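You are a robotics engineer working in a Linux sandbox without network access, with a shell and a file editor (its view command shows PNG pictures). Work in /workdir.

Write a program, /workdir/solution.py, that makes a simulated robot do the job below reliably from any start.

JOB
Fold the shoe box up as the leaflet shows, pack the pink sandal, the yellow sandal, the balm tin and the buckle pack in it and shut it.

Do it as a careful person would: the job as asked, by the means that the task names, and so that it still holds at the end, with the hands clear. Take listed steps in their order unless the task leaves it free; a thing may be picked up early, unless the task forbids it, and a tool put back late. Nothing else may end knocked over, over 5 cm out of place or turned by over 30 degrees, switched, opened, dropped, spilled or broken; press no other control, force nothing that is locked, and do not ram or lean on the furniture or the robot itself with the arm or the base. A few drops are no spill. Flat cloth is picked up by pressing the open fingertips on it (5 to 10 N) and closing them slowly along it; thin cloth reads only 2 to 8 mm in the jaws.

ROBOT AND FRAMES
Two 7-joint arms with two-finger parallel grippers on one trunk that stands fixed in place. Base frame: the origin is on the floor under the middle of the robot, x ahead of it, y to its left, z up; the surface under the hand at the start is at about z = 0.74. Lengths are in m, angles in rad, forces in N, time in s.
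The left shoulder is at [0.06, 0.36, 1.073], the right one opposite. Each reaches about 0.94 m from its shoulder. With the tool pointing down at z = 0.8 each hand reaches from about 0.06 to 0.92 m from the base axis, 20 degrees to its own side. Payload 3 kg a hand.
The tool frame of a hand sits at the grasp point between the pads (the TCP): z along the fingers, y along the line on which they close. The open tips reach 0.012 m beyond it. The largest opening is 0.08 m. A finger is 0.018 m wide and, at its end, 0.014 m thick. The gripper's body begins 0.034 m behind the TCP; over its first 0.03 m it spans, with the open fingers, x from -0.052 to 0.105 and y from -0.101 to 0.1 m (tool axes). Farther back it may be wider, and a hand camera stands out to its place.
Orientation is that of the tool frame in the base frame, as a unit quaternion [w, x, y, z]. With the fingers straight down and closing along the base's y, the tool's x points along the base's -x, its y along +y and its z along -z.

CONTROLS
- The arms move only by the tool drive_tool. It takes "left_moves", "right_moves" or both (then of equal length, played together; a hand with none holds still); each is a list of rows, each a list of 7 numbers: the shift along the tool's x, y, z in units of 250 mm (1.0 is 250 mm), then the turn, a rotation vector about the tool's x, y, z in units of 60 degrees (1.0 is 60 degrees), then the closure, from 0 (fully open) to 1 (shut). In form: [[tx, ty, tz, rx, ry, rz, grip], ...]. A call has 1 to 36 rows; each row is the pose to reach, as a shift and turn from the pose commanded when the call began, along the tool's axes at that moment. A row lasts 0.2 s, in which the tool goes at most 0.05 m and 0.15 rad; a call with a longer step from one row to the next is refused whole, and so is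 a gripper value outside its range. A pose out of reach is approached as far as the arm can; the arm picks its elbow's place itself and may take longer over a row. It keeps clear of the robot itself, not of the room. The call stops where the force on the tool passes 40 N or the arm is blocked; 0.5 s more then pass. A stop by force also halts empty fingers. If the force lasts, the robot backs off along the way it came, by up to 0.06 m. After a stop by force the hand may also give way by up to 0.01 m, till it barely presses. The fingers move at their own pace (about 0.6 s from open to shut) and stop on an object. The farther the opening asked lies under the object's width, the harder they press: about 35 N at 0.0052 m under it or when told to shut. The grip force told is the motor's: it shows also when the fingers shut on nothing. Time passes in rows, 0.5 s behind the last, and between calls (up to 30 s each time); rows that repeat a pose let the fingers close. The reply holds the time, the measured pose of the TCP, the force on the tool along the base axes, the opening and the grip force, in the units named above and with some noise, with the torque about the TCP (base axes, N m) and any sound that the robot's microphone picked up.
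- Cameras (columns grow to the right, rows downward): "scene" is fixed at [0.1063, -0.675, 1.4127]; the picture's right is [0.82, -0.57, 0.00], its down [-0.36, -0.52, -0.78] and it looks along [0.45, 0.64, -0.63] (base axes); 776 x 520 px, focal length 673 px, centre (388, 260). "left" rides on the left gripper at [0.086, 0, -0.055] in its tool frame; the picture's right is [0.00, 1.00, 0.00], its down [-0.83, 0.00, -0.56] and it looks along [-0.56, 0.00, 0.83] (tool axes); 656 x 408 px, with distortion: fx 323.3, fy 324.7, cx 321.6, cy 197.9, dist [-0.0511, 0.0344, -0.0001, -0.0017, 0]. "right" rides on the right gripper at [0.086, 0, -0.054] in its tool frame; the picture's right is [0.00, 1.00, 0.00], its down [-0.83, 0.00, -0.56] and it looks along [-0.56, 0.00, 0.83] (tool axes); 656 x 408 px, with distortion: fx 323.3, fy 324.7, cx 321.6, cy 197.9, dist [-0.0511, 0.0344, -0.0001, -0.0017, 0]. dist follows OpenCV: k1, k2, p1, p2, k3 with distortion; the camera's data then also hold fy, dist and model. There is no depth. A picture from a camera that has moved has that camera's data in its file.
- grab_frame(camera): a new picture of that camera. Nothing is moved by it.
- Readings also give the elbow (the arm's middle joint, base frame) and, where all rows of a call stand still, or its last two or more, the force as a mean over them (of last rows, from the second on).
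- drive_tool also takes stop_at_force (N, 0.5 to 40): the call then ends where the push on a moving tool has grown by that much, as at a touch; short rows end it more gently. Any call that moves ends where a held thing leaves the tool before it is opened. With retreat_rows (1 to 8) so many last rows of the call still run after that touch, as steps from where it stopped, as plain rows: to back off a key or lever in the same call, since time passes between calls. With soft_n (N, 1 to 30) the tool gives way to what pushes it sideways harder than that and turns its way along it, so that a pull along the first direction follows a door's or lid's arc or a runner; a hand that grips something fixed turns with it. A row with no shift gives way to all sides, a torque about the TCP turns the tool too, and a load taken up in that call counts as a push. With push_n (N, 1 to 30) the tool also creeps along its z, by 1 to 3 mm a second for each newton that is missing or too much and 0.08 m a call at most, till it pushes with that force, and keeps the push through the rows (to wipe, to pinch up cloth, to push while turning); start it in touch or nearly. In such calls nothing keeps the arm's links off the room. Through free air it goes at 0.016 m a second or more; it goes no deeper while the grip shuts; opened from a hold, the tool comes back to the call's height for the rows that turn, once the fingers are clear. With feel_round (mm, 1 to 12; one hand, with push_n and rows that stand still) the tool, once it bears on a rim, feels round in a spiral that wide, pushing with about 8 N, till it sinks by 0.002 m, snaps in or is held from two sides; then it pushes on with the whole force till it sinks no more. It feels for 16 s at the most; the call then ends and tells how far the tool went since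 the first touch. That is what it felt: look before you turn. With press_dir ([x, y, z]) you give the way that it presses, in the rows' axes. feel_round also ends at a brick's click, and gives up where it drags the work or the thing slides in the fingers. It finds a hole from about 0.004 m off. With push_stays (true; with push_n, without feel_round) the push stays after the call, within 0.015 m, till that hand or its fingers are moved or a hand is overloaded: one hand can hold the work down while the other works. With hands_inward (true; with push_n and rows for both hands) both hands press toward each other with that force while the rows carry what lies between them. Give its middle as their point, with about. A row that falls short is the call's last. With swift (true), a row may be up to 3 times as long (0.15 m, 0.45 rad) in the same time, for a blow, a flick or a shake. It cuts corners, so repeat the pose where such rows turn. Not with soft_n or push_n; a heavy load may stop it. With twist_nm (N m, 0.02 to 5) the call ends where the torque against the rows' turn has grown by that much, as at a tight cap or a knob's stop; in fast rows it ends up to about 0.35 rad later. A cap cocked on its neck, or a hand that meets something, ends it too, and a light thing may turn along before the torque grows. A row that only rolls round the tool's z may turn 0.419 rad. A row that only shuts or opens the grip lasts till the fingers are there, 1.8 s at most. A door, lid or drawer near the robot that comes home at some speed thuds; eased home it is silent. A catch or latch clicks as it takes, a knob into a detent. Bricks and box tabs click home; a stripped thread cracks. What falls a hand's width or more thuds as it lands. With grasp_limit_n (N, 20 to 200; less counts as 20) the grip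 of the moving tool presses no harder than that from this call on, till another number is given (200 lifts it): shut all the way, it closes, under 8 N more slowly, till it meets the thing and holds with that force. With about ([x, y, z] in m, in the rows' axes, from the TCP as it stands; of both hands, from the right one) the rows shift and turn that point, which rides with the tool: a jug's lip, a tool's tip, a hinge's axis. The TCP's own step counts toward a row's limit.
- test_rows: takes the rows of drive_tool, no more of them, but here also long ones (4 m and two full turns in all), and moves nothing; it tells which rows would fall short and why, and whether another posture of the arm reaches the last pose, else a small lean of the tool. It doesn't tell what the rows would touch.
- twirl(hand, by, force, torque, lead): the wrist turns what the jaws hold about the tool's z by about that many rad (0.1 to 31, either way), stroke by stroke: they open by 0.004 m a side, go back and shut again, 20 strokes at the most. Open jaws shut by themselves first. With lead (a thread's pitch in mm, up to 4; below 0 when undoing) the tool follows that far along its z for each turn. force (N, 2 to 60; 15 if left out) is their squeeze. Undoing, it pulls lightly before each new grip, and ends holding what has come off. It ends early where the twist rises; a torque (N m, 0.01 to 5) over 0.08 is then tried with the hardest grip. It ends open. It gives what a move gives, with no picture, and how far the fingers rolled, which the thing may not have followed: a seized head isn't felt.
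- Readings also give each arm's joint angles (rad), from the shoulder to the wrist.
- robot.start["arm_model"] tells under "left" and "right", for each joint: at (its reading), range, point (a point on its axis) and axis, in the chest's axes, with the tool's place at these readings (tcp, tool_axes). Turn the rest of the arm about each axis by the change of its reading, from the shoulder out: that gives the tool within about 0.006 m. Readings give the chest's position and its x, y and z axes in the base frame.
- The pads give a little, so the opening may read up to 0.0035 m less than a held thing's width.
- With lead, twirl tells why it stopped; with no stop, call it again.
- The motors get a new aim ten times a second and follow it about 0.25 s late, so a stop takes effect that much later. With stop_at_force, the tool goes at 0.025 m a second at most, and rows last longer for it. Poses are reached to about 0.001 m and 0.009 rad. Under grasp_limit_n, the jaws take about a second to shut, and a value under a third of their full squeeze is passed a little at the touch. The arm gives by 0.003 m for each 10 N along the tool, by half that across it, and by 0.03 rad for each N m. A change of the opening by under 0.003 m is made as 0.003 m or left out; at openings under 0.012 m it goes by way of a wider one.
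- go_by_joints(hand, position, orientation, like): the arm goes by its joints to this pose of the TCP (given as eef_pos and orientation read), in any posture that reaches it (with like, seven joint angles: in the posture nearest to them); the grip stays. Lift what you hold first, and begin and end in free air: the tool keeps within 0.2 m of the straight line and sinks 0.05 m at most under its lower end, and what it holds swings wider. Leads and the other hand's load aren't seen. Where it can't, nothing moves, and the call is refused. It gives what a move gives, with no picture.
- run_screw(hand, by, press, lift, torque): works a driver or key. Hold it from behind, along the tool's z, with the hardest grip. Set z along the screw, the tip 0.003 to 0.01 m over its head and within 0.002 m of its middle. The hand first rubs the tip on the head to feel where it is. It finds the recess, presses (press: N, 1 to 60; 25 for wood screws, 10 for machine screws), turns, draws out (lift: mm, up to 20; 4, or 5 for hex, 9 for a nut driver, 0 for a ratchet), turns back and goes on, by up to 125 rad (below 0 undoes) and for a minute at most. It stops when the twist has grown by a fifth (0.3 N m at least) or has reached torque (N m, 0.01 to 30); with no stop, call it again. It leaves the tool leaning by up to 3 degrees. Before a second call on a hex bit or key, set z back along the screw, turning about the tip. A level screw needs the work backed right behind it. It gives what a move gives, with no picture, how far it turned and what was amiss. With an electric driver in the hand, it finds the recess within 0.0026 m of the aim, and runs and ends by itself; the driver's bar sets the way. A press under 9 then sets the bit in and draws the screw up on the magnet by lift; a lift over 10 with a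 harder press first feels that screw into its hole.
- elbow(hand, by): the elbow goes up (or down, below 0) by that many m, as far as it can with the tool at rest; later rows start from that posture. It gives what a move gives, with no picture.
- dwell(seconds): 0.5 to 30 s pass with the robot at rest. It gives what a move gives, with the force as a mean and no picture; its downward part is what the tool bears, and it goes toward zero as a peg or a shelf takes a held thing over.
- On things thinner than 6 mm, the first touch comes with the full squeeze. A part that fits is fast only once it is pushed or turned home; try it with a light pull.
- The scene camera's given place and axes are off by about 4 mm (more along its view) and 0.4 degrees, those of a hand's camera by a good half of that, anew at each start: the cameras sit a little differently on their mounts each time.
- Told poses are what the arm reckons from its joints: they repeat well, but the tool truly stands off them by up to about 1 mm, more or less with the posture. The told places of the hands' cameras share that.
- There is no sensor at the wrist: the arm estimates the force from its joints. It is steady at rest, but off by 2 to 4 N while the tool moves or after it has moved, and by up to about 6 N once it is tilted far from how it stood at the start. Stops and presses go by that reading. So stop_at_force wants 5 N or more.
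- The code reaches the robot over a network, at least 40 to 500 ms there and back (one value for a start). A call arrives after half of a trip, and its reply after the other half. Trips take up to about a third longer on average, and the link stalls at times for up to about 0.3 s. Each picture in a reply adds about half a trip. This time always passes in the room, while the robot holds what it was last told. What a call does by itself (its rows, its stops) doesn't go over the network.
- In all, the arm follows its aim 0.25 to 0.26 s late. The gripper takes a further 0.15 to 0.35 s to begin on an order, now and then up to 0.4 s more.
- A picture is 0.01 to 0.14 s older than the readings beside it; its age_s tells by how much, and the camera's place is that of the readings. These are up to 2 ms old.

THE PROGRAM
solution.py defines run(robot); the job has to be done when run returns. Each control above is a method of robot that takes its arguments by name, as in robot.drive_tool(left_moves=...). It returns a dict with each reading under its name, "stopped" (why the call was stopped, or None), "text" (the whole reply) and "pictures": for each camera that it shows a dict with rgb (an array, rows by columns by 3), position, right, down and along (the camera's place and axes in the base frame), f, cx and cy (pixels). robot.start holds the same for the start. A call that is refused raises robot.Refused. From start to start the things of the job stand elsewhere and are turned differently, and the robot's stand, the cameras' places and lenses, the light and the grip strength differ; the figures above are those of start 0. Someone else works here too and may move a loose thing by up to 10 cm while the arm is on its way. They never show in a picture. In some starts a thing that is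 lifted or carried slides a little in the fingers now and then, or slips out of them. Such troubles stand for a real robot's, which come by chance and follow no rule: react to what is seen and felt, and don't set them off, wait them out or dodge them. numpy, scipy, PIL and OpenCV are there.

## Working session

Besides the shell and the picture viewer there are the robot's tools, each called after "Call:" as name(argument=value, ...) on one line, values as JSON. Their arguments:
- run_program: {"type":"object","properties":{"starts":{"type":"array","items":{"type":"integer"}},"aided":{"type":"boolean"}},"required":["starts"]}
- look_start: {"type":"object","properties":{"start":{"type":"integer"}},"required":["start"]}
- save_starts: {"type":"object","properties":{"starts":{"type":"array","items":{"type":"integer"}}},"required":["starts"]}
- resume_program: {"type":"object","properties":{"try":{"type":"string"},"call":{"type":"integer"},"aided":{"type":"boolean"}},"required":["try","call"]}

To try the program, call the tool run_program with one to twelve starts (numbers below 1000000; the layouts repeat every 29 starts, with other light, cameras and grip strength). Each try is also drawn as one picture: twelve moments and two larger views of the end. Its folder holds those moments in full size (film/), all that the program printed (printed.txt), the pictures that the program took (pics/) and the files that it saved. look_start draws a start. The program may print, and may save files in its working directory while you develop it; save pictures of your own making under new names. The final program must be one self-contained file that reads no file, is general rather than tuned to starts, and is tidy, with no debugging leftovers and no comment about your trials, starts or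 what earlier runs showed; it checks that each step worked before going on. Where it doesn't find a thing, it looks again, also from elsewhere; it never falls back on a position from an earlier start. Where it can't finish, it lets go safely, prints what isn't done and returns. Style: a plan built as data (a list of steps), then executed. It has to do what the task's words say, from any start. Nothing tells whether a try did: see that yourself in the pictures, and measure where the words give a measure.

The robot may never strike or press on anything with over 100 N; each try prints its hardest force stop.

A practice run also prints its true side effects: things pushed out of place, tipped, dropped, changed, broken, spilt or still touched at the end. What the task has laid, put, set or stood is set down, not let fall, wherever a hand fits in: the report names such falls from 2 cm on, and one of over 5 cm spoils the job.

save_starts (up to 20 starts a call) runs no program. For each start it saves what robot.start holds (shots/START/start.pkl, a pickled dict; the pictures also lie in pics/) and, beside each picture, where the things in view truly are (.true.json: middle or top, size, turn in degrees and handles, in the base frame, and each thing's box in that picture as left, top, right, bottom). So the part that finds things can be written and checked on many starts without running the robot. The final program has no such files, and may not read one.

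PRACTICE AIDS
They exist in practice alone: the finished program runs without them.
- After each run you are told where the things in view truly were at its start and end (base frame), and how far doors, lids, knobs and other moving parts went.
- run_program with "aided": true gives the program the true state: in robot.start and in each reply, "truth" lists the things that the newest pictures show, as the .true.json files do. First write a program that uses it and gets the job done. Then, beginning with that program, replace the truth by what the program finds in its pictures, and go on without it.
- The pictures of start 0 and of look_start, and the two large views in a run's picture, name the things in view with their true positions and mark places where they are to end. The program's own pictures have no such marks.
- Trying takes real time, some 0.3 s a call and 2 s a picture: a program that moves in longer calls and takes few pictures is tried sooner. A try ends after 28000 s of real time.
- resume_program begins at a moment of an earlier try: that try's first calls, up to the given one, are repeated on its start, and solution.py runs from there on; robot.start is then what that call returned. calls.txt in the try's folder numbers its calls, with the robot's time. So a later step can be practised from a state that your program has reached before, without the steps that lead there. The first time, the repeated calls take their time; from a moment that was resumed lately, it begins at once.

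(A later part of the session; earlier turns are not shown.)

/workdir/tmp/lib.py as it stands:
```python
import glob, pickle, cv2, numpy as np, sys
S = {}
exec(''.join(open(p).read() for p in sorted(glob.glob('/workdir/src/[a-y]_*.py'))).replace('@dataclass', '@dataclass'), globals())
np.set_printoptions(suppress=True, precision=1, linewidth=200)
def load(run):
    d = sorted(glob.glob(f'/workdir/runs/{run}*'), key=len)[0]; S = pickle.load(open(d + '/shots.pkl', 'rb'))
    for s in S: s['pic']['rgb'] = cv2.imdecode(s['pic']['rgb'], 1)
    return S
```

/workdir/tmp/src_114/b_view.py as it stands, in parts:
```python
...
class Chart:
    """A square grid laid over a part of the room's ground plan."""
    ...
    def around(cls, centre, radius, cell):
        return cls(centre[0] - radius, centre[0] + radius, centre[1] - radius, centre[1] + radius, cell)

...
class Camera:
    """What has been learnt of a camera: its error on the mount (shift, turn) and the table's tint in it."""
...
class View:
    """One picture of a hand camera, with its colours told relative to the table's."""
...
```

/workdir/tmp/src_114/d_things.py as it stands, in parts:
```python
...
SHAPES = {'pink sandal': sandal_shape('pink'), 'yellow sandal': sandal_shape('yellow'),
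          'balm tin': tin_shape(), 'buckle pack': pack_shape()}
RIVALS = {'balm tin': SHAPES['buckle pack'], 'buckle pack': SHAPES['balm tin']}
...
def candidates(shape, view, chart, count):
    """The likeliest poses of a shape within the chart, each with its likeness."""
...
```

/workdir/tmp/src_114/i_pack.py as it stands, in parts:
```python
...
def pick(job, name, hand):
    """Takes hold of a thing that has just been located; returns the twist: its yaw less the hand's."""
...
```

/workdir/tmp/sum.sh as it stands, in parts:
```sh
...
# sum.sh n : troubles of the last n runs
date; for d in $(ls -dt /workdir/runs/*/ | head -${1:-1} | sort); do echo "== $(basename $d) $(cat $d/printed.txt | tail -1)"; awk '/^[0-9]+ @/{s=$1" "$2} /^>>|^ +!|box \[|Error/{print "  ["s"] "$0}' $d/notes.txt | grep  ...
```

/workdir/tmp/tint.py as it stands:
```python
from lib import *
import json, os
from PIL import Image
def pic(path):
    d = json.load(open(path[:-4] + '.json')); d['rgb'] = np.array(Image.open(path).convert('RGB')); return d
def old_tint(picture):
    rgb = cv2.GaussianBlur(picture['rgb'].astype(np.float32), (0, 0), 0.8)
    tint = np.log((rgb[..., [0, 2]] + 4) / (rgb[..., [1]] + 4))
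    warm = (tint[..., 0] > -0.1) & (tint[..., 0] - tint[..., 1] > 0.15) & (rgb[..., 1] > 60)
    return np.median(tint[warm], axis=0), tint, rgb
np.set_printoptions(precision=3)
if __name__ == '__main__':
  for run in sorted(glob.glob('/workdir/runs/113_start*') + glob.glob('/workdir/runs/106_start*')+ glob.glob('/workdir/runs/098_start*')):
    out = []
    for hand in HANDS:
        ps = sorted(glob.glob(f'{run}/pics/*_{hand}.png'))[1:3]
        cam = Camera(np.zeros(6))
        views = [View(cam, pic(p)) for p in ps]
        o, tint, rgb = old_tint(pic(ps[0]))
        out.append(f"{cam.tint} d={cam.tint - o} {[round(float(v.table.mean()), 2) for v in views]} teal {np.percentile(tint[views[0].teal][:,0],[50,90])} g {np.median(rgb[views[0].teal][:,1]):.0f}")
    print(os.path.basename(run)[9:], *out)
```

```bash
cd /workdir && ls runs/118_start143/pics/*.png | wc -l; ls runs/118_start143/pics/*.png | xargs -n1 basename | tr '\n' ' '; echo; ls runs/118_start152/pics/*.png | xargs -n1 basename | tail -70 | tr '\n' ' '; echo; cat tmp/last.py; tail -n 150 runs/118_start152/calls.txt | head -70 | cut -c1-200
```

```text
31
000_left.png 000_right.png 000_scene.png 003_left.png 004_right.png 007_left.png 008_right.png 011_left.png 012_right.png 015_right.png 017_right.png 034_left.png 037_left.png 049_left.png 052_left.png 054_left.png 065_left.png 068_right.png 070_right.png 085_left.png 087_left.png 093_left.png 096_left.png 102_left.png 104_left.png 110_left.png 113_left.png 119_left.png 121_left.png 127_left.png 129_left.png 
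405_right.png 409_right.png 425_right.png 431_right.png 450_right.png 455_right.png 460_right.png 475_right.png 482_right.png 502_right.png 512_right.png 516_right.png 524_right.png 528_right.png 544_left.png 557_left.png 562_left.png 564_left.png 577_left.png 579_left.png 581_left.png 583_left.png 591_left.png 593_left.png 595_left.png 597_left.png 606_left.png 608_left.png 611_left.png 614_left.png 615_right.png 617_left.png 618_right.png 620_left.png 621_right.png 623_left.png 624_right.png 628_left.png 630_left.png 632_left.png 635_left.png 636_right.png 638_left.png 639_right.png 641_left.png 642_right.png 644_left.png 645_right.png 649_left.png 651_left.png 654_left.png 657_left.png 658_right.png 660_left.png 661_right.png 663_left.png 664_right.png 666_left.png 667_right.png 671_left.png 673_left.png 675_left.png 678_left.png 679_right.png 681_left.png 682_right.png 684_left.png 685_right.png 687_left.png 688_right.png 
#!/usr/bin/env python3
# last.py RUN cols count [skip] -> tmp/a.png : the last pictures of a final-build run
import sys, glob, cv2, numpy as np
run, cols, count = sys.argv[1], int(sys.argv[2]), int(sys.argv[3]); skip = int(sys.argv[4]) if len(sys.argv) > 4 else 0
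fs = sorted(glob.glob(f'/workdir/runs/{run}/pics/*.png'), key=lambda f: int(f.split('/')[-1].split('_')[0])); fs = [f for f in fs if 'scene' not in f]
fs = fs[len(fs) - count - skip:len(fs) - skip]; ims = []
for f in fs:
    im = cv2.imread(f); im = (255 * (im / 255) ** 0.75).astype(np.uint8); cv2.putText(im, f.split('/')[-1], (5, 20), 0, 0.6, (0, 0, 255), 2); ims.append(im)
while len(ims) % cols: ims.append(np.zeros_like(ims[0]))
cv2.imwrite('/workdir/tmp/a.png', np.vstack([np.hstack(ims[i:i + cols]) for i in range(0, len(ims), cols)]))
481 1001.6 s drive_tool
482 1006.8 s drive_tool
483 1015.5 s dwell
484 1018.1 s drive_tool
485 1019.8 s drive_tool
486 1020.8 s drive_tool
487 1022.3 s drive_tool
488 1025.5 s drive_tool
489 1025.7 s grab_frame
490 1031.1 s drive_tool
491 1033.2 s drive_tool
492 1034.6 s drive_tool
493 1036.8 s drive_tool
494 1039.1 s drive_tool
495 1041.3 s drive_tool
496 1043.4 s drive_tool
497 1045.8 s drive_tool
498 1047.0 s drive_tool
499 1048.3 s drive_tool
500 1051.9 s drive_tool
501 1052.1 s grab_frame
502 1053.8 s drive_tool
503 1057.0 s drive_tool
504 1061.6 s go_by_joints
505 1063.6 s drive_tool
506 1063.8 s grab_frame
507 1066.6 s drive_tool
508 1066.8 s grab_frame
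509 1068.6 s drive_tool
510 1071.6 s drive_tool
511 1073.4 s drive_tool
512 1079.8 s drive_tool
513 1086.4 s drive_tool
514 1087.6 s drive_tool
515 1088.9 s drive_tool
516 1090.2 s drive_tool
517 1092.2 s drive_tool
518 1093.5 s drive_tool
519 1096.7 s drive_tool
520 1096.8 s grab_frame
521 1100.4 s drive_tool
522 1100.5 s grab_frame
523 1104.3 s drive_tool
524 1104.5 s grab_frame
525 1106.5 s drive_tool
526 1106.6 s grab_frame
527 1108.4 s drive_tool
528 1111.4 s drive_tool
529 1113.0 s drive_tool
530 1114.7 s drive_tool
531 1118.1 s drive_tool
532 1119.3 s drive_tool
533 1122.5 s drive_tool
534 1122.7 s grab_frame
535 1126.3 s drive_tool
536 1126.5 s grab_frame
537 1130.5 s drive_tool
538 1130.6 s grab_frame
539 1132.6 s drive_tool
540 1132.8 s grab_frame
541 1134.5 s drive_tool
542 1137.6 s drive_tool
543 1139.3 s drive_tool
544 1141.2 s drive_tool
545 1142.5 s drive_tool
546 1145.7 s drive_tool
547 1147.0 s drive_tool
548 1150.2 s drive_tool
549 1150.3 s grab_frame
550 1154.0 s drive_tool
```

```bash
cd /workdir && cat > tmp/pick.py <<'E'
#!/usr/bin/env python3
# pick.py RUN cols scale name... -> tmp/a.png
import sys, cv2, numpy as np
run, cols, scale = sys.argv[1], int(sys.argv[2]), float(sys.argv[3]); ims = []
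for n in sys.argv[4:]:
    im = cv2.imread(f'/workdir/runs/{run}/pics/{n}.png'); im = (255 * (im / 255) ** 0.75).astype(np.uint8); cv2.putText(im, n, (5, 20), 0, 0.6, (0, 0, 255), 2); ims.append(im)
while len(ims) % cols: ims.append(np.zeros_like(ims[0]))
cv2.imwrite('/workdir/tmp/a.png', cv2.resize(np.vstack([np.hstack(ims[i:i + cols]) for i in range(0, len(ims), cols)]), None, fx=scale, fy=scale, interpolation=cv2.INTER_AREA))
E
python3 tmp/pick.py 118_start143 2 1 070_right 085_left 087_left 096_left
```

```text
(no output)
```

View /workdir/tmp/a.png

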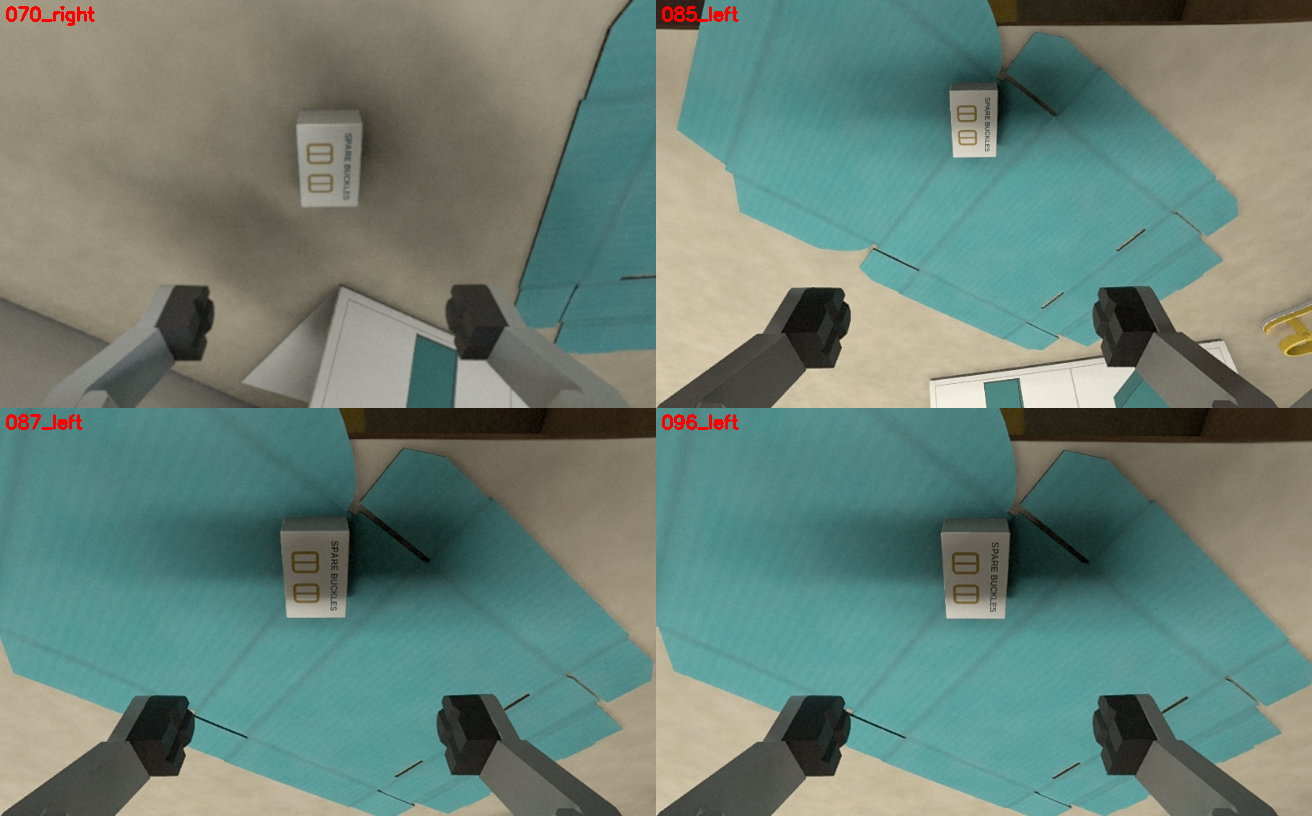

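```bash
cd /workdir/tmp && cat > t143.py <<'E'
from tint import *
R = '/workdir/runs/118_start143/pics/'
cam = Camera(np.zeros(6)); View(cam, pic(R + '003_left.png')); print(cam.tint, old_tint(pic(R + '003_left.png'))[0])
out = []
for n in ('085_left', '087_left'):
    v = View(cam, pic(R + n + '.png'))
    for name in RIVALS:
        print(n, name, candidates(SHAPES[name], v, Chart.around((511, -50), 190, 2), 2), candidates(SHAPES[name], v, Chart.around((511, -50), 50, 2), 1))
    out.append(np.hstack([np.clip(v.colours[c] * 127 + 127, 0, 255)[40:280, 230:430] for c in ('white', 'cream')] + [(v.table | v.teal)[40:280, 230:430] * 255]))
cv2.imwrite('a.png', cv2.resize(np.vstack(out).astype(np.uint8), None, fx=1.6, fy=1.6))
E
python3 t143.py
```

```text
[ 0.075 -0.189] [ 0.084 -0.21 ]
085_left balm tin [(array([512.15, -55.1 ,   0.  ]), np.float32(0.52555335)), (array([454.15,  25.65,   0.  ]), np.float32(0.14267196))] [(array([512.15, -55.1 ,   0.  ]), np.float32(0.52555335))]
085_left buckle pack [(array([511.6 , -52.15, 181.5 ]), np.float32(0.74674135)), (array([511.6  , -52.275, 180.75 ]), np.float32(0.74598956))] [(array([511.6 , -52.15, 181.5 ]), np.float32(0.74674135))]
087_left balm tin [(array([513.4, -53.1,   0. ]), np.float32(0.32060608)), (array([640.9,  32.4,   0. ]), np.float32(0.20742065))] [(array([513.4, -53.1,   0. ]), np.float32(0.32060608))]
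087_left buckle pack [(array([511.6  , -51.775, 178.5  ]), np.float32(0.5309769)), (array([636.6 ,  98.35,  28.5 ]), np.float32(0.36254993))] [(array([511.6  , -51.775, 178.5  ]), np.float32(0.5309769))]
```

View /workdir/tmp/a.png

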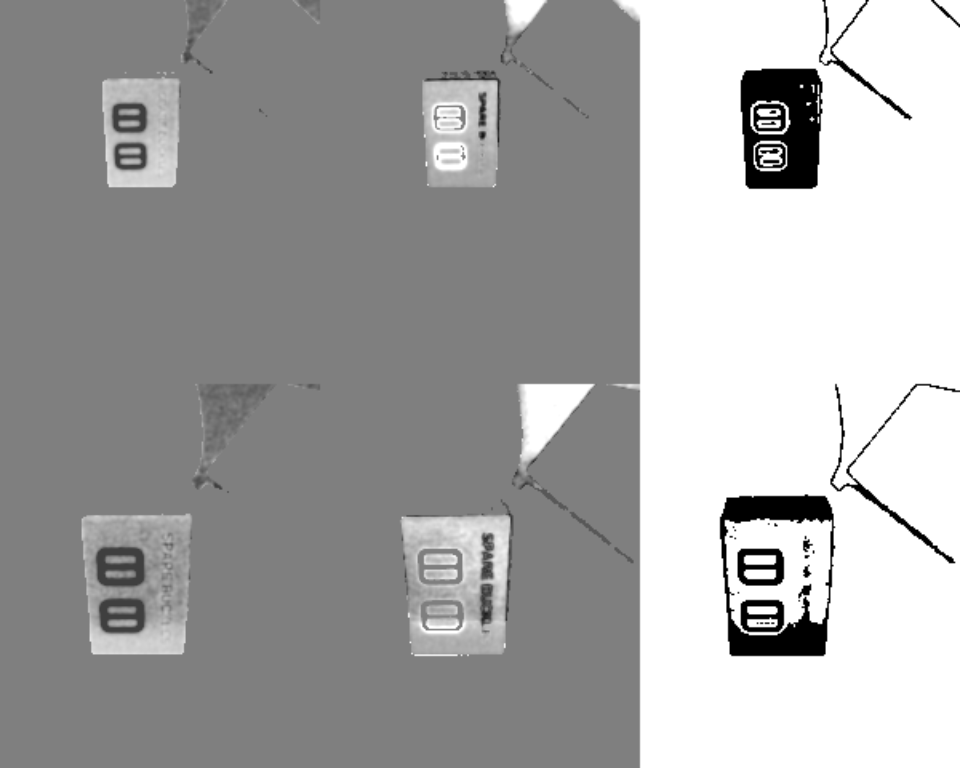

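```bash
cd /workdir/tmp && cat > t143b.py <<'E'
from tint import *
def stats(run, names):
    R = f'/workdir/runs/{run}/pics/'
    cam = Camera(np.zeros(6)); View(cam, pic(R + '003_left.png')); print(run, cam.tint)
    for n in names:
        P = pic(R + n + '.png'); v = View(cam, P); _, tint, rgb = old_tint(P); rel = tint - cam.tint
        teal = cv2.erode(v.teal.astype(np.uint8), np.ones((7, 7), np.uint8)) > 0
        table = cv2.erode((np.hypot(*np.moveaxis(rel, 2, 0)) < 0.13).astype(np.uint8), np.ones((15, 15), np.uint8)) > 0
        table[280:] = False
        for name, m in (('teal', teal), ('table', table)):
            print(' ', n, name, [(lo, np.median(rel[m & (rgb[..., 1] > lo) & (rgb[..., 1] < lo + 20)], 0).round(2).tolist()) for lo in range(20, 220, 30) if (m & (rgb[..., 1] > lo) & (rgb[..., 1] < lo + 20)).sum() > 100].__repr__().replace('0000000', '')[:0], ' '.join(f"{lo}:{np.median(rel[k], 0)}" for lo in range(20, 220, 30) for k in [m & (rgb[..., 1] > lo) & (rgb[..., 1] < lo + 20)] if k.sum() > 100))
    return cam
np.set_printoptions(precision=2)
cam = stats('118_start143', ['003_left', '007_left', '049_left', '087_left'])
for n, (x, y) in (('085_left', (317, 95)), ('085_left', (317, 150)), ('087_left', (315, 132)), ('087_left', (325, 165)), ('087_left', (315, 202))):
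    _, tint, rgb = old_tint(pic(f'/workdir/runs/118_start143/pics/{n}.png')); print(n, rgb[y, x], np.median((tint - cam.tint)[y - 2:y + 3, x - 2:x + 3].reshape(-1, 2), 0))
E
python3 t143b.py; cd ..; python3 tmp/pick.py 118_start152 3 0.66 579_left 583_left 591_left 593_left 595_left 597_left 606_left 608_left 611_left 614_left 617_left 620_left
```

```text
118_start143 [ 0.08 -0.19]
  003_left teal  80:[-0.73  0.16] 110:[-0.73  0.16] 140:[-0.74  0.17]
  003_left table  20:[ 0.06 -0.06] 80:[ 0.02 -0.03] 110:[ 0.02 -0.02] 140:[ 0.   -0.01]
  007_left teal  50:[-0.53  0.11] 80:[-0.77  0.15] 110:[-0.75  0.17]
  007_left table  20:[-0.02  0.04] 50:[ 0.02 -0.04] 80:[ 0.01 -0.02] 110:[ 0.01 -0.02] 140:[ 0.   -0.01] 170:[-0.02  0.01]
  049_left teal  50:[-0.53  0.12] 80:[-0.79  0.13] 110:[-0.75  0.16]
  049_left table  20:[-0.02  0.03] 50:[ 0.01 -0.04] 80:[ 0.01 -0.03] 110:[ 0.01 -0.02] 140:[ 0.   -0.02] 170:[-0.05  0.1 ] 200:[-0.06  0.11]
  087_left teal  20:[-0.85  0.08] 50:[-0.77  0.15] 80:[-0.77  0.16] 110:[-0.74  0.16] 140:[-0.72  0.16]
  087_left table  50:[-0.02  0.02] 80:[ 0.02 -0.03] 110:[ 0.01 -0.03] 140:[ 0.   -0.01]
085_left [112.23 107.62  95.71] [-0.04  0.07]
085_left [196.28 191.89 175.47] [-0.05  0.1 ]
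087_left [72.98 68.06 58.29] [-0.02  0.04]
087_left [69.4  66.44 57.03] [-0.03  0.04]
087_left [162.02 157.41 144.77] [-0.05  0.1 ]
```

View /workdir/tmp/a.png

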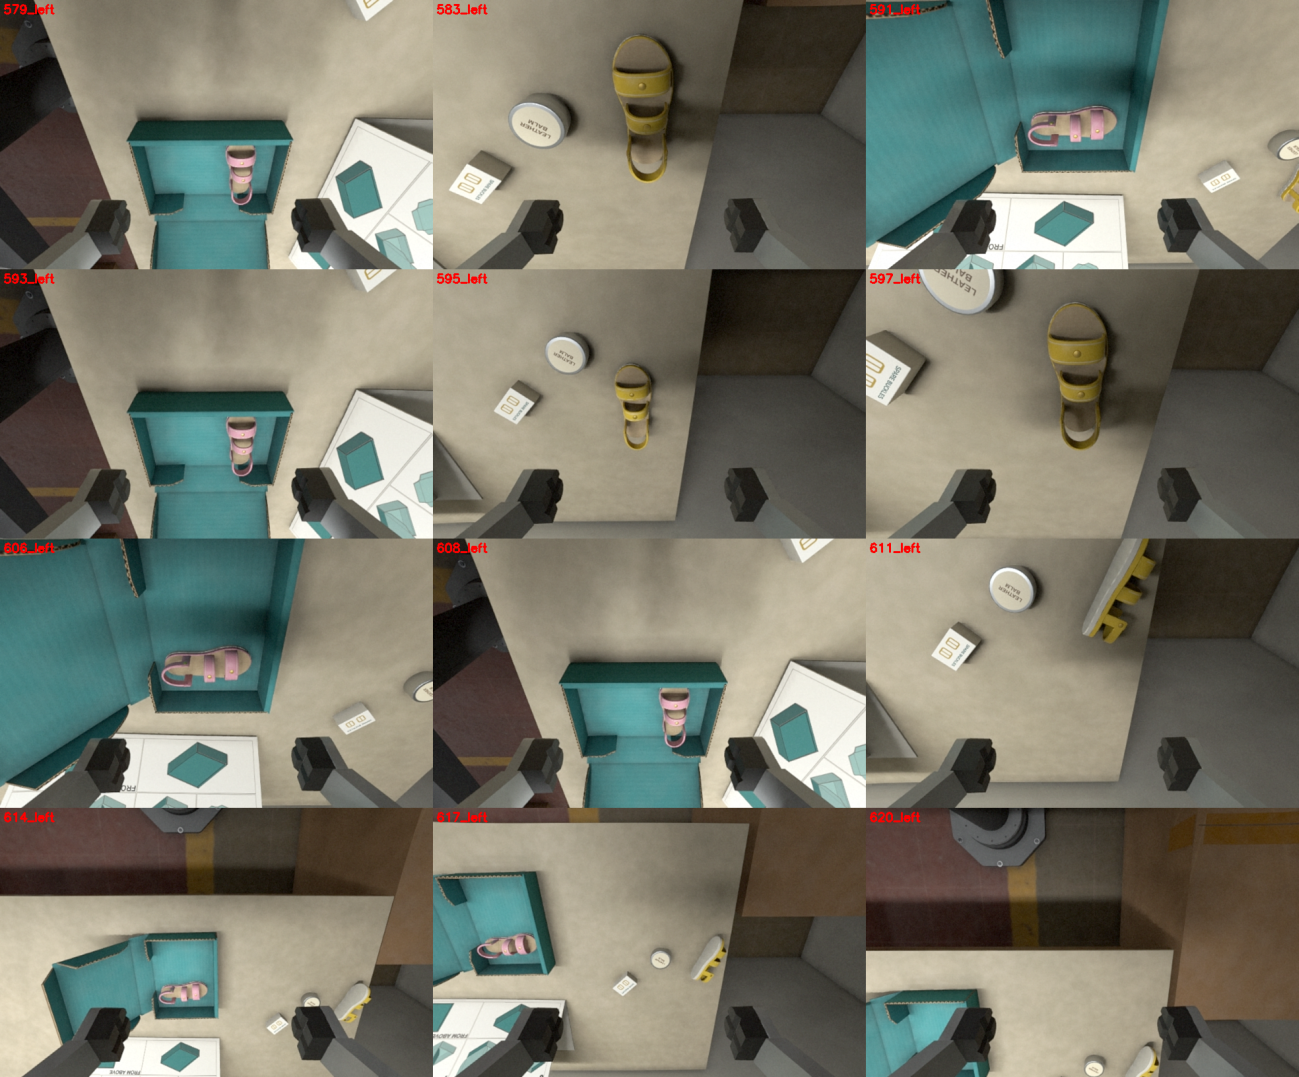

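```bash
cd /workdir && grep -H "slipped" runs/*/printed.txt | sed 's/runs\///; s/\/printed.txt//' | cut -c1-130; ls -d runs/*_start* | wc -l; cat src/e_arms.py; cat tmp/fake.py; cat build.py; cat src/z_dev.py
```

```text
113_start134:pack the pink sandal: the pink sandal has slipped out of the jaws
113_start141:gather the things out of the way: the balm tin has slipped out of the jaws
118_start152:pack the yellow sandal: the yellow sandal has slipped out of the jaws
264


# ---------------------------------------------------------------------------------------------------- the arms

DOWN = np.diag([-1.0, 1.0, -1.0])                           # fingers down, closing along v, camera toward the robot
ACROSS = {'left': rz(-90) @ DOWN, 'right': rz(90) @ DOWN}   # fingers down, closing along u, camera on its own side
WIDE = 80.0             # the jaws' largest opening
TIP = 12.0              # from the grasp point to the finger's end
FINGER = 14.0           # a finger's thickness
HALF_FINGER = 9.0       # half a finger's width
HAND_OUTLINE = vec((32, 100), (-32, 100), (32, -100), (-32, -100), (52, 0), (-105, 22), (-105, -22), (32, 50), (32, -50))
FULL_GRIP = 200         # N
WRIST = 210.0           # from the grasp point back to the wrist
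WRIST_OFFSET = 88.0     # from the wrist to the forearm's end
FOLDED_ARM = 216.0      # the least distance from the shoulder to the forearm's end
SHOULDER_HEIGHT = 333.0
ORIGIN = vec(0, 0, 0)
OUT_OF_REACH = 'a pose is out of reach'
ELBOW_OUT = [-1.87, 0.55, 2.01, 2.25, -0.53, 1.2, 0.41]     # joint angles of either arm
ELBOW_UP = [0.0, -0.21, 0.0, 2.28, 0.0, 1.07, 0.0]


@dataclass(frozen=True)
class Pose:
    """A hand's grasp point, its turn and its opening."""
    place: np.ndarray
    turn: np.ndarray
    gap: float = WIDE

    @classmethod
    def with_point(cls, point, at, turn, gap):
        """The pose that puts a point of the hand (tool axes) at a place."""
        return cls(at - turn @ point, turn, gap)

    def shifted(self, x=0, y=0, z=0):
        return replace(self, place=self.place + (x, y, z))

    def at_height(self, z):
        return self.shifted(z=z - self.place[2])

    def opened(self, gap):
        return replace(self, gap=gap)

    def within(self, frame):
        """This pose, given in the frame (x, y, yaw), as a pose in the room."""
        return Pose(placed(frame, self.place), rz(frame[2]) @ self.turn, self.gap)

    def turn_to(self, other):
        return Rotation.from_matrix(self.turn.T @ other.turn).as_rotvec(degrees=True)

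    def toward(self, other, share):
        return Pose(self.place + share * (other.place - self.place), self.turn @ turn_about(self.turn_to(other), share),
                    self.gap + share * (other.gap - self.gap))


def uncramped(hand, pose):
    """The pose, leaned outward about the grasp point if the wrist would come closer to the shoulder than it can."""
    wrist = pose.place - WRIST * pose.turn[:, 2] - vec(*SHOULDER[hand], SHOULDER_HEIGHT)
    distance = np.hypot(*wrist[:2])
    lacking = WRIST_OFFSET + np.sqrt(max(FOLDED_ARM ** 2 - wrist[2] ** 2, 0)) - distance
    return replace(pose, turn=turn_about(np.cross(Z, wrist) / distance, np.degrees(max(lacking, 0) / WRIST)) @ pose.turn)


def closure(gap):
    return float(np.clip(1 - gap / WIDE, 0, 1))


class Arms:
    """Drives the hands along lists of poses and keeps the last readings."""

    def __init__(self, robot):
        self.robot, self.reply, self.heard = robot, robot.start, ''
        self.aim = {hand: self.measured(hand) for hand in HANDS}

    def measured(self, hand):
        w, x, y, z = self.reply[f'{hand}_orientation']
        return Pose(np.array(self.reply[f'{hand}_eef_pos']) * 1000 - TABLE_HEIGHT * Z,
                    Rotation.from_quat([x, y, z, w]).as_matrix(), self.reply[f'{hand}_finger_gap'] * 1000)

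    def force(self, hand):
        return np.array(self.reply[f'{hand}_force'])

    def call(self, control, **arguments):
        try:
            self.reply = getattr(self.robot, control)(**arguments)
        except self.robot.Refused as refusal:
            raise Trouble(f'the robot refused a move: {refusal}') from refusal
        self.heard += ''.join(line for line in self.reply['text'].splitlines() if line.startswith('heard'))

    def wait(self, seconds):
        self.call('dwell', seconds=seconds)

    def rows_of(self, paths, step):
        """Cuts the paths, which are played together, into steps that fit in a row."""
        rows, last = [], {hand: self.aim[hand] for hand in paths}
        for k in range(max(map(len, paths.values()))):
            goal = {hand: path[min(k, len(path) - 1)] for hand, path in paths.items()}
            count = 1 + int(max(max(np.linalg.norm(goal[hand].place - last[hand].place) / step,
                                    np.linalg.norm(last[hand].turn_to(goal[hand])) / 7.5) for hand in paths) - 1e-6)
            rows += [{hand: last[hand].toward(goal[hand], (i + 1) / count) for hand in paths} for i in range(count)]
            last = goal
        return rows

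    def attempt(self, paths, step=40, **options):
        """Drives along the paths; returns why the arms fell short of their end, or None."""
        rows = self.rows_of(paths, step)
        rows = self.rows_of({hand: [uncramped(hand, row[hand]) for row in rows] for hand in paths}, step)
        for first in range(0, len(rows), 36):
            batch = rows[first:first + 36]
            moves = {f'{hand}_moves': [[*map(float, self.aim[hand].turn.T @ (row[hand].place - self.aim[hand].place) / 250),
                                        *map(float, self.aim[hand].turn_to(row[hand]) / 60), closure(row[hand].gap)]
                                       for row in batch] for hand in paths}
            self.call('drive_tool', **moves, **options)
            failure = self.reply['stopped'] or (OUT_OF_REACH if 'out of reach' in self.reply['text'] else None)
            for hand in paths:
                self.aim[hand] = batch[-1][hand]
                if failure:
                    self.aim[hand] = self.measured(hand).opened(self.aim[hand].gap)
                elif 'push_n' in options:
                    self.aim[hand] = replace(self.aim[hand], place=self.measured(hand).place)
            if failure:
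                return failure
        return None

    def drive(self, paths, step=40, **options):
        failure = self.attempt(paths, step, **options)
        if failure:
            raise Trouble(failure)

    def jaws(self, hand, gap, **options):
        """Opens or shuts a hand where it stands; returns the opening reached."""
        self.call('drive_tool', **{f'{hand}_moves': [[0.0] * 6 + [closure(gap)]]}, **options)
        self.aim[hand] = self.aim[hand].opened(gap)
        return self.measured(hand).gap

    def settle(self, hands):
        """In free air a hand stands where it is told to, which shows how far a press has shifted its aim."""
        for hand in hands:
            aim, measured = self.aim[hand], self.measured(hand)
            if np.linalg.norm(aim.place - measured.place) > 1.2:
                self.aim[hand] = replace(self.aim[hand], place=measured.place)
            if np.linalg.norm(aim.turn_to(measured)) > 0.7:
                self.aim[hand] = replace(self.aim[hand], turn=measured.turn)

    def lift(self, hands, height):
        low = [hand for hand in hands if self.aim[hand].place[2] < height - 5]
        if low:
            self.attempt({hand: [self.aim[hand].at_height(height)] for hand in low})
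            self.settle(low)

    def travel(self, goals, height=110):
        """Takes hands to their goals through free air, at no less than this height."""
        self.lift(goals, height)
        paths = {}
        for hand, goal in goals.items():
            over = goal.at_height(max(goal.place[2], height))
            halfway = self.aim[hand].toward(over, 0.5)
            if np.linalg.norm(self.aim[hand].turn_to(over)) > 120:
                halfway = replace(halfway, turn=rz((wrist_yaw(hand, self.aim[hand]) + wrist_yaw(hand, over)) / 2) @ DOWN)
            paths[hand] = [halfway, over, goal]
        self.drive(paths)
        self.settle(goals)

    def elbow_aside(self, hand):
        """How far the elbow stands outward of the upright plane through the shoulder and the wrist."""
        pose, shoulder = self.measured(hand), vec(*SHOULDER[hand], 0)
        outward = np.cross(Z, pose.place - WRIST * pose.turn[:, 2] - shoulder) * np.sign(shoulder[1])
        return (np.array(self.reply[f'{hand}_elbow']) * 1000 - shoulder) @ outward / np.linalg.norm(outward)

    def raise_elbow(self, hand):
        """An upright elbow, on an upper arm that is not wound round, lets the hand work close to its own shoulder."""
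        if abs(self.elbow_aside(hand)) > 130 or abs(self.reply[f'{hand}_joint angles'][2]) > 1.7:
            self.take_posture(hand, ELBOW_UP)

    def spread_elbow(self, hand):
        """An elbow turned outward leaves room for the other arm."""
        if not 90 < self.elbow_aside(hand) < 270 or self.reply[f'{hand}_joint angles'][1] < 0:
            self.take_posture(hand, ELBOW_OUT)

    def take_posture(self, hand, joints):
        """Takes the hand up and to its own side, with the arm in the posture nearest to these joint angles."""
        home = Pose(vec(540, SHOULDER[hand][1], 340), DOWN)
        for shift in (0, 20, -20):
            with suppress(Trouble):
                self.travel({hand: home.shifted(x=shift)}, 300)
            with suppress(Trouble):
                self.call('go_by_joints', hand=hand, position=((home.place + TABLE_HEIGHT * Z) / 1000).tolist(),
                          orientation=[0.0, 0.0, 1.0, 0.0], like=joints)
                self.aim[hand] = self.measured(hand).opened(self.aim[hand].gap)
                return
        raise Trouble(f'the {hand} arm finds no way to its posture')


WRIST_MIDDLE = {'left': -60, 'right': 60}


def wrist_yaw(hand, pose):
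    """The hand's turn about the vertical from DOWN, counted the way that its wrist can turn."""
    yaw = np.degrees(np.arctan2(-pose.turn[0, 1], pose.turn[1, 1]))
    return WRIST_MIDDLE[hand] + wrap(yaw - WRIST_MIDDLE[hand])


def within_reach(hand, pose):
    """The pose, drawn toward the shoulder if the arm would have to stretch for it."""
    offset = pose.place[:2] - SHOULDER[hand]
    return pose.shifted(*offset * min(0, (REACH - 60) / np.linalg.norm(offset) - 1))


def hand_rim(hand, pose):
    """Points on the rim of an upright hand's body and camera, as seen from above."""
    return placed((*pose.place[:2], wrist_yaw(hand, pose)), HAND_OUTLINE)
#!/usr/bin/env python3
# fake.py NAME TEMPLATE_RUN STEP call clock x y yaw : a hand-made state for resuming a final-build run
import sys, os, pickle, numpy as np
name, tpl, step, n, clock, *pose = sys.argv[1:]
s = pickle.load(open(f'/workdir/runs/{tpl}/states.pkl', 'rb'))['states'][int(step)]
s['n'] = int(n); s['clock'] = float(clock); s['box'] = (np.array(pose, float), s['box'][1]); s['aim'] = {}
s['cams'] = {h: (np.zeros(6), c[1]) for h, c in s['cams'].items()}
os.makedirs(f'/workdir/runs/{name}', exist_ok=True); open(f'/workdir/runs/{name}/log.txt', 'w')
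pickle.dump(dict(states={int(step): s}), open(f'/workdir/runs/{name}/states.pkl', 'wb'))
#!/usr/bin/env python3
# build.py final | build.py [last=N] [from=RUN:STEP[,RUN:STEP..]] [call=N] [step=K] [peek=1] [extra=file]
import sys, glob, pickle, base64, zlib
parts = sorted(glob.glob('/workdir/src/[a-y]_*.py')); s = ''.join(open(p).read() for p in parts)
if sys.argv[1:] != ['final']:
    s += open('/workdir/src/z_dev.py').read(); a = dict(x.split('=') for x in sys.argv[1:])
    if 'last' in a: s += f"LAST = {a['last']}\n"
    if 'peek' in a: s += 'PEEKING = True\n'
    if 'extra' in a: s += open(a['extra']).read()
    if 'from' in a:
        sts = []
        for item in a['from'].split(','):
            run, step = item.split(':'); d = sorted(glob.glob(f'/workdir/runs/{run}*'), key=len)[0]; st = pickle.load(open(d + '/states.pkl', 'rb'))['states'][int(step)]
            if 'call' in a: st['n'] = int(a['call']); st['aim'] = {}
            if 'step' in a: st['step'] = int(a['step'])
            st['clock'] = ([float(l.split()[1][:-1]) for l in open(d + '/log.txt') if l[0].isdigit() and ' pic ' not in l and int(l.split()[0]) <= st['n']] or [st.get('clock', 0)])[-1]
            sts.append(st); print('resume', d.split('/')[-1], 'call', st['n'])
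        s += f"RESUME = {base64.b64encode(zlib.compress(pickle.dumps(sts)))!r}\n"
else: s = ''.join(l for l in s.splitlines(True) if not l.lstrip().startswith('PEEK('))
open('/workdir/solution.py', 'w').write(s); compile(s, 'solution.py', 'exec')


# ======== dev only
import pickle, time, base64, zlib, sys, traceback
np.set_printoptions(suppress=True, precision=1, linewidth=200)
SHORT = {'far side': 'ls', 'near side': 'rs'}
def tname(n): return 'shoe box ' + n.replace('far', 'left').replace('near', 'right').replace('wing', 'lid wing').replace('flap', 'lid flap')
def short(n): return ''.join(w[0] for w in n.split()) if ' ' in n else n[:3]
class Spy:
    def __init__(s, robot, n): s.r = robot; s.n = n; s.start = robot.start; s.Refused = robot.Refused; s.shots = []; s.T = {}; s.fresh = {}; s.job = None; s.log = open('log.txt', 'w'); s.clock = 0
    def __getattr__(s, name):
        def f(**kw):
            r = getattr(s.r, name)(**kw); s.n += 1
            if name == 'grab_frame':
                T = r.get('truth', []); T = T['things'] if isinstance(T, dict) else T
                for t in T: s.T[t['name']] = t; s.fresh[t['name']] = t
                p = dict(r['pictures'][kw['camera']]); p['rgb'] = cv2.imencode('.webp', p['rgb'], [cv2.IMWRITE_WEBP_QUALITY, 97])[1] if False else p['rgb']
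                s.shots.append(dict(n=s.n, cam=kw['camera'], pic=p, truth=T)); s.log.write(f'{s.n} pic {len(s.shots) - 1} {kw["camera"]}\n')
            else:
                s.clock = r['clock']; fr = s.job.box.pose if s.job.box else ORIGIN; fn = sys._getframe(1)
                while fn.f_code.co_name in ('call', 'attempt', 'drive', 'go', 'travel', 'lift', 'wait', 'look_from_lookout', 'carry', 'work', 'go_both', 'jaws'): fn = fn.f_back
                o = ''.join(f" | {h[0]} {seen_from(fr, np.array(r[h + '_eef_pos']) * 1000 - 740 * Z)} F{np.array(r[h + '_force']) @ rz(fr[2])} g{r[h + '_finger_gap'] * 1000:.1f}" for h in HANDS) + ' | q' + ' '.join(str(np.array(r[h + '_joint angles'])) for h in HANDS)
                s.log.write(f"{s.n} {r['clock']:.0f}s {fn.f_code.co_name}:{fn.f_lineno}{o}\n".replace('  ', ' ').replace('  ', ' ').replace('[ ', '['))
                for ln in r['text'].split('\n'):
                    if not ln.startswith(('left_', 'right_', 'chest', 'clock', 'stops so', 'truth')) and 'joints allow' not in ln and 'as much as was asked' not in ln and ln.strip():
                        s.log.write('   ! ' + ln[:300] + '\n')
                        if 'meet' in ln: s.log.write(f"   ! {r['left_joint angles']} {r['right_joint angles']} {r['left_elbow']} {r['right_elbow']}\n")
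                        if ('push' not in ln[:25] or 'stopped' in ln) and 'elbow' not in fn.f_code.co_name: say(f'   ! {s.n} {fn.f_code.co_name}:{fn.f_lineno} {ln[:150]}')
            return r
        return f
NOTES = []
def say(t): NOTES.append(t); SPY.log.write('# ' + t + '\n'); SPY.log.flush()
_look = Job.look
def look(job, hands):
    outcomes = job.outcomes
    SPY.fresh = {}; before = Box(job.box.pose, job.box.angles); k = len(SPY.shots)
    LOOKS.append(dict(shots=list(range(k, k + len(hands))), pose=before.pose, angles=before.angles, outcomes=outcomes, leaflet=job.table.leaflet_x, cams={h: (c.mount, c.tint) for h, c in job.cameras.items()}))
    r = _look(job, hands); b = job.box; t = SPY.fresh.get('shoe box'); o = ''
    if t: o = f"err {seen_from((*(np.array(t['centre'][:2]) * 1000), t['yaw'] - 180), b.pose[:2])} {wrap(b.pose[2] - t['yaw'] + 180):.1f}" + (f" TILT {t['tilt']}" if t['tilt'] else '')
    ex = [e for o in outcomes for e in o]
    for n, a in b.angles.items():
        tr = SPY.fresh.get(tname(n), {}).get('now')
        if n in ex or (tr is not None and abs(tr - a) > 9) or abs(a - before.angles[n]) > 4: o += f" {short(n)}={a:.0f}" + (f"({tr:.0f})" if tr is not None else '')
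    say(f'   {SPY.n} look{k} d{seen_from(before.pose, b.pose[:2])} {b.pose[2] - before.pose[2]:.1f} {o}')
    return r
Job.look = look
LOOKS = []
def peek(job, hand, names, tag=''):
    SPY.fresh = {}; SPY.grab_frame(camera=hand); t = SPY.fresh.get('shoe box'); m = job.arms.measured(hand)
    o = f"   {SPY.n} peek{len(SPY.shots) - 1} {tag} at {seen_from(job.box.pose, m.place)} F{job.arms.force(hand) @ rz(job.box.pose[2])} g{m.gap:.1f}"
    if t: o += f" box {seen_from(job.box.pose, np.array(t['centre'][:2]) * 1000)} tilt {t['tilt']}"
    if not names: o = o.split(' RF')[0] + ''.join(f" {n[:4]}{seen_from((*(np.array(t['centre'][:2]) * 1000), t['yaw'] - 180), np.array(SPY.fresh[n]['centre'][:2]) * 1000)}" for n in SHAPES if n in SPY.fresh and t and np.hypot(*(np.array(SPY.fresh[n]['centre'][:2]) - t['centre'][:2])) < 0.13)
    say(o + ''.join(f" {short(n)}={SPY.fresh.get(tname(n), {}).get('now')}" for n in names))
def run(robot):
    global SPY, print
    number = 0; SPY = Spy(robot, 0); job = SPY.job = Job(SPY); first = 0; states = {}; t0 = time.time(); print = lambda t: say('>> ' + t)
    if RESUME:
        st = min(pickle.loads(zlib.decompress(base64.b64decode(RESUME))), key=lambda st: abs(st['clock'] - robot.start['clock']) + sum(np.linalg.norm(a[0] - job.arms.measured(h).place) for h, a in st['aim'].items())); SPY.clock = robot.start['clock']; first = st['step']; SPY.n = st['n']
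        job.box = Box(*st['box']); job.table = Table.__new__(Table); job.table.__dict__ = st['table']
        job.cameras = {h: Camera(*c) for h, c in st['cams'].items()}; job.arms.aim |= {h: Pose(*a) for h, a in st['aim'].items()}; job.__dict__.update(st['rest'])
    try:
        for number, step in list(enumerate(PLAN))[first:LAST + 1]:
            if job.table: states[number] = dict(step=number, n=SPY.n, clock=SPY.clock, box=(job.box.pose.copy(), dict(job.box.angles)), table=job.table.__dict__, cams={h: (c.mount, c.tint) for h, c in job.cameras.items()},
                aim={h: (a.place, a.turn, a.gap) for h, a in job.arms.aim.items()}, rest=pickle.loads(pickle.dumps({k: v for k, v in job.__dict__.items() if k not in ('robot', 'arms', 'cameras', 'box', 'table', 'holding')})))
            say(f'{number} @{SPY.n} {SPY.clock:.0f}s {step[0]}')
            if not carry_out(job, *step): say('FAILED'); break
            if number == 0: say(f'   box {job.box.pose} work {job.work_pose} edge {job.table.edge:.0f} margin {job.table.margin(job.work_pose):.0f}')
        else: say('END')
        if AFTER: AFTER(job)
    except Exception: say(traceback.format_exc()[-900:])
    open('notes.txt', 'w').write('\n'.join(NOTES) + '\n')
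    sys.stdout.write(f'{NOTES[-1]} in step {number}, {sum(n.startswith(">>") for n in NOTES)} troubles, {time.time() - t0:.0f}s real\n')
    pickle.dump(dict(states=states, looks=LOOKS), open('states.pkl', 'wb'))
    for s in SPY.shots: s['pic']['rgb'] = cv2.imencode('.jpg', s['pic']['rgb'], [cv2.IMWRITE_JPEG_QUALITY, 97, cv2.IMWRITE_JPEG_SAMPLING_FACTOR, cv2.IMWRITE_JPEG_SAMPLING_FACTOR_444])[1]
    pickle.dump(SPY.shots, open('shots.pkl', 'wb'))
def PEEK(job, hand, tag, names=('back wall', 'lid', 'flap', 'near wing', 'near back ear')):
    if PEEKING and hand == 'over': hand = 'left'; job.travel(left=Pose(vec(0, 0, 200), DOWN))
    if PEEKING: peek(job, hand, names, tag + f' RF{job.arms.force("right") @ rz(job.box.pose[2])}')
PEEKING = False; RESUME = None; LAST = 99; AFTER = None
```

```bash
cd /workdir && for f in $(grep -l "slipped\|left the tool" runs/*/notes.txt); do echo "$(dirname $f | cut -c6-): $(grep -A3 'slipped' $f | grep '>>' | cut -c1-90 | tr '\n' '|') => $(tail -n1 $f | cut -c1-30)"; done; sed -n 548,566p runs/118_start152/calls.txt; python3 tmp/pick.py 118_start152 2 1 597_left 611_left 617_left 623_left
```

```text
074_start0:  => FAILED
074_start13:  => FAILED
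074_start21:  => FAILED
074_start27:  => FAILED
081_start0:  => FAILED
081_start10:  => END
081_start13:  => END
081_start14:  => END
081_start15:  => FAILED
081_start27:  => END
081_start5:  => FAILED
082_start15: >> shuffle: the buckle pack has slipped out of the jaws| =>    put buckle pack est [ 556.5
082_start23:  =>    put buckle pack est [ 441.3
083_start0:  => END
083_start13:  => END
083_start15:  => END
083_start21:  => END
083_start22:  => END
083_start26:  => END
083_start3:  => END
088_start0:  => END
088_start1:  => END
088_start15:  => END
088_start2:  => END
088_start21: >> pack the yellow sandal: the yellow sandal has slipped out of the jaws| => END
088_start4:  => END
088_start5:  => END
088_start6: >> pack the balm tin: the balm tin has slipped out of the jaws| => END
089_start36:  => END
089_start37: >> pack the pink sandal: the pink sandal has slipped out of the jaws| => END
089_start39:  => FAILED
089_start40:  => END
089_start42:  => END
089_start43:  => END
089_start46:  => END
089_start47:  => END
090_start39:  => END
090_start49:  => FAILED
090_start51:  => FAILED
090_start52: >> pack the buckle pack: the buckle pack has slipped out of the jaws| => END
090_start53:  => END
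090_start57: >> pack the pink sandal: the pink sandal has slipped out of the jaws| => FAILED
096_start38:  =>    419 peek9 view at [   0.3 -
097_start26:  => END
097_start38:  => END
097_start49:  => END
097_start51:  => END
097_start57: >> make room for folding: the pink sandal has slipped out of the jaws|>> pack the yellow sandal: the yellow sandal has slipped out of the jaws| => END
097_start58:  => END
097_start59:  => END
097_start63:  => END
099_start104: >> pack the yellow sandal: the yellow sandal has slipped out of the jaws| => END
099_start112: >> pack the yellow sandal: the yellow sandal has slipped out of the jaws|>> pack the yellow sandal: the yellow sandal has met something on its way down| => FAILED
099_start113:  => END
099_start114:  => END
099_start115:  => END
099_start118:  => END
100_start114:  => FAILED
100_start42:  => END
100_start48: >> pack the balm tin: the balm tin has slipped out of the jaws| => END
103_start114:  => END
105_start114:  => END
105_start21: >> gather the things out of the way: the buckle pack has slipped out of the jaws|>> pack the buckle pack: the buckle pack has slipped out of the jaws| => END
105_start38:  => END
105_start63:  => END
548 1150.2 s drive_tool
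549 1150.3 s grab_frame
550 1154.0 s drive_tool
551 1154.1 s grab_frame
552 1157.9 s drive_tool
553 1158.1 s grab_frame
554 1160.0 s drive_tool
555 1163.8 s drive_tool
556 1163.9 s grab_frame
557 1164.1 s grab_frame
558 1166.7 s drive_tool
559 1166.8 s grab_frame
560 1167.0 s grab_frame
561 1170.4 s drive_tool
562 1170.6 s grab_frame
563 1170.8 s grab_frame
564 1173.5 s drive_tool
565 1173.6 s grab_frame
566 1173.9 s grab_frame
```

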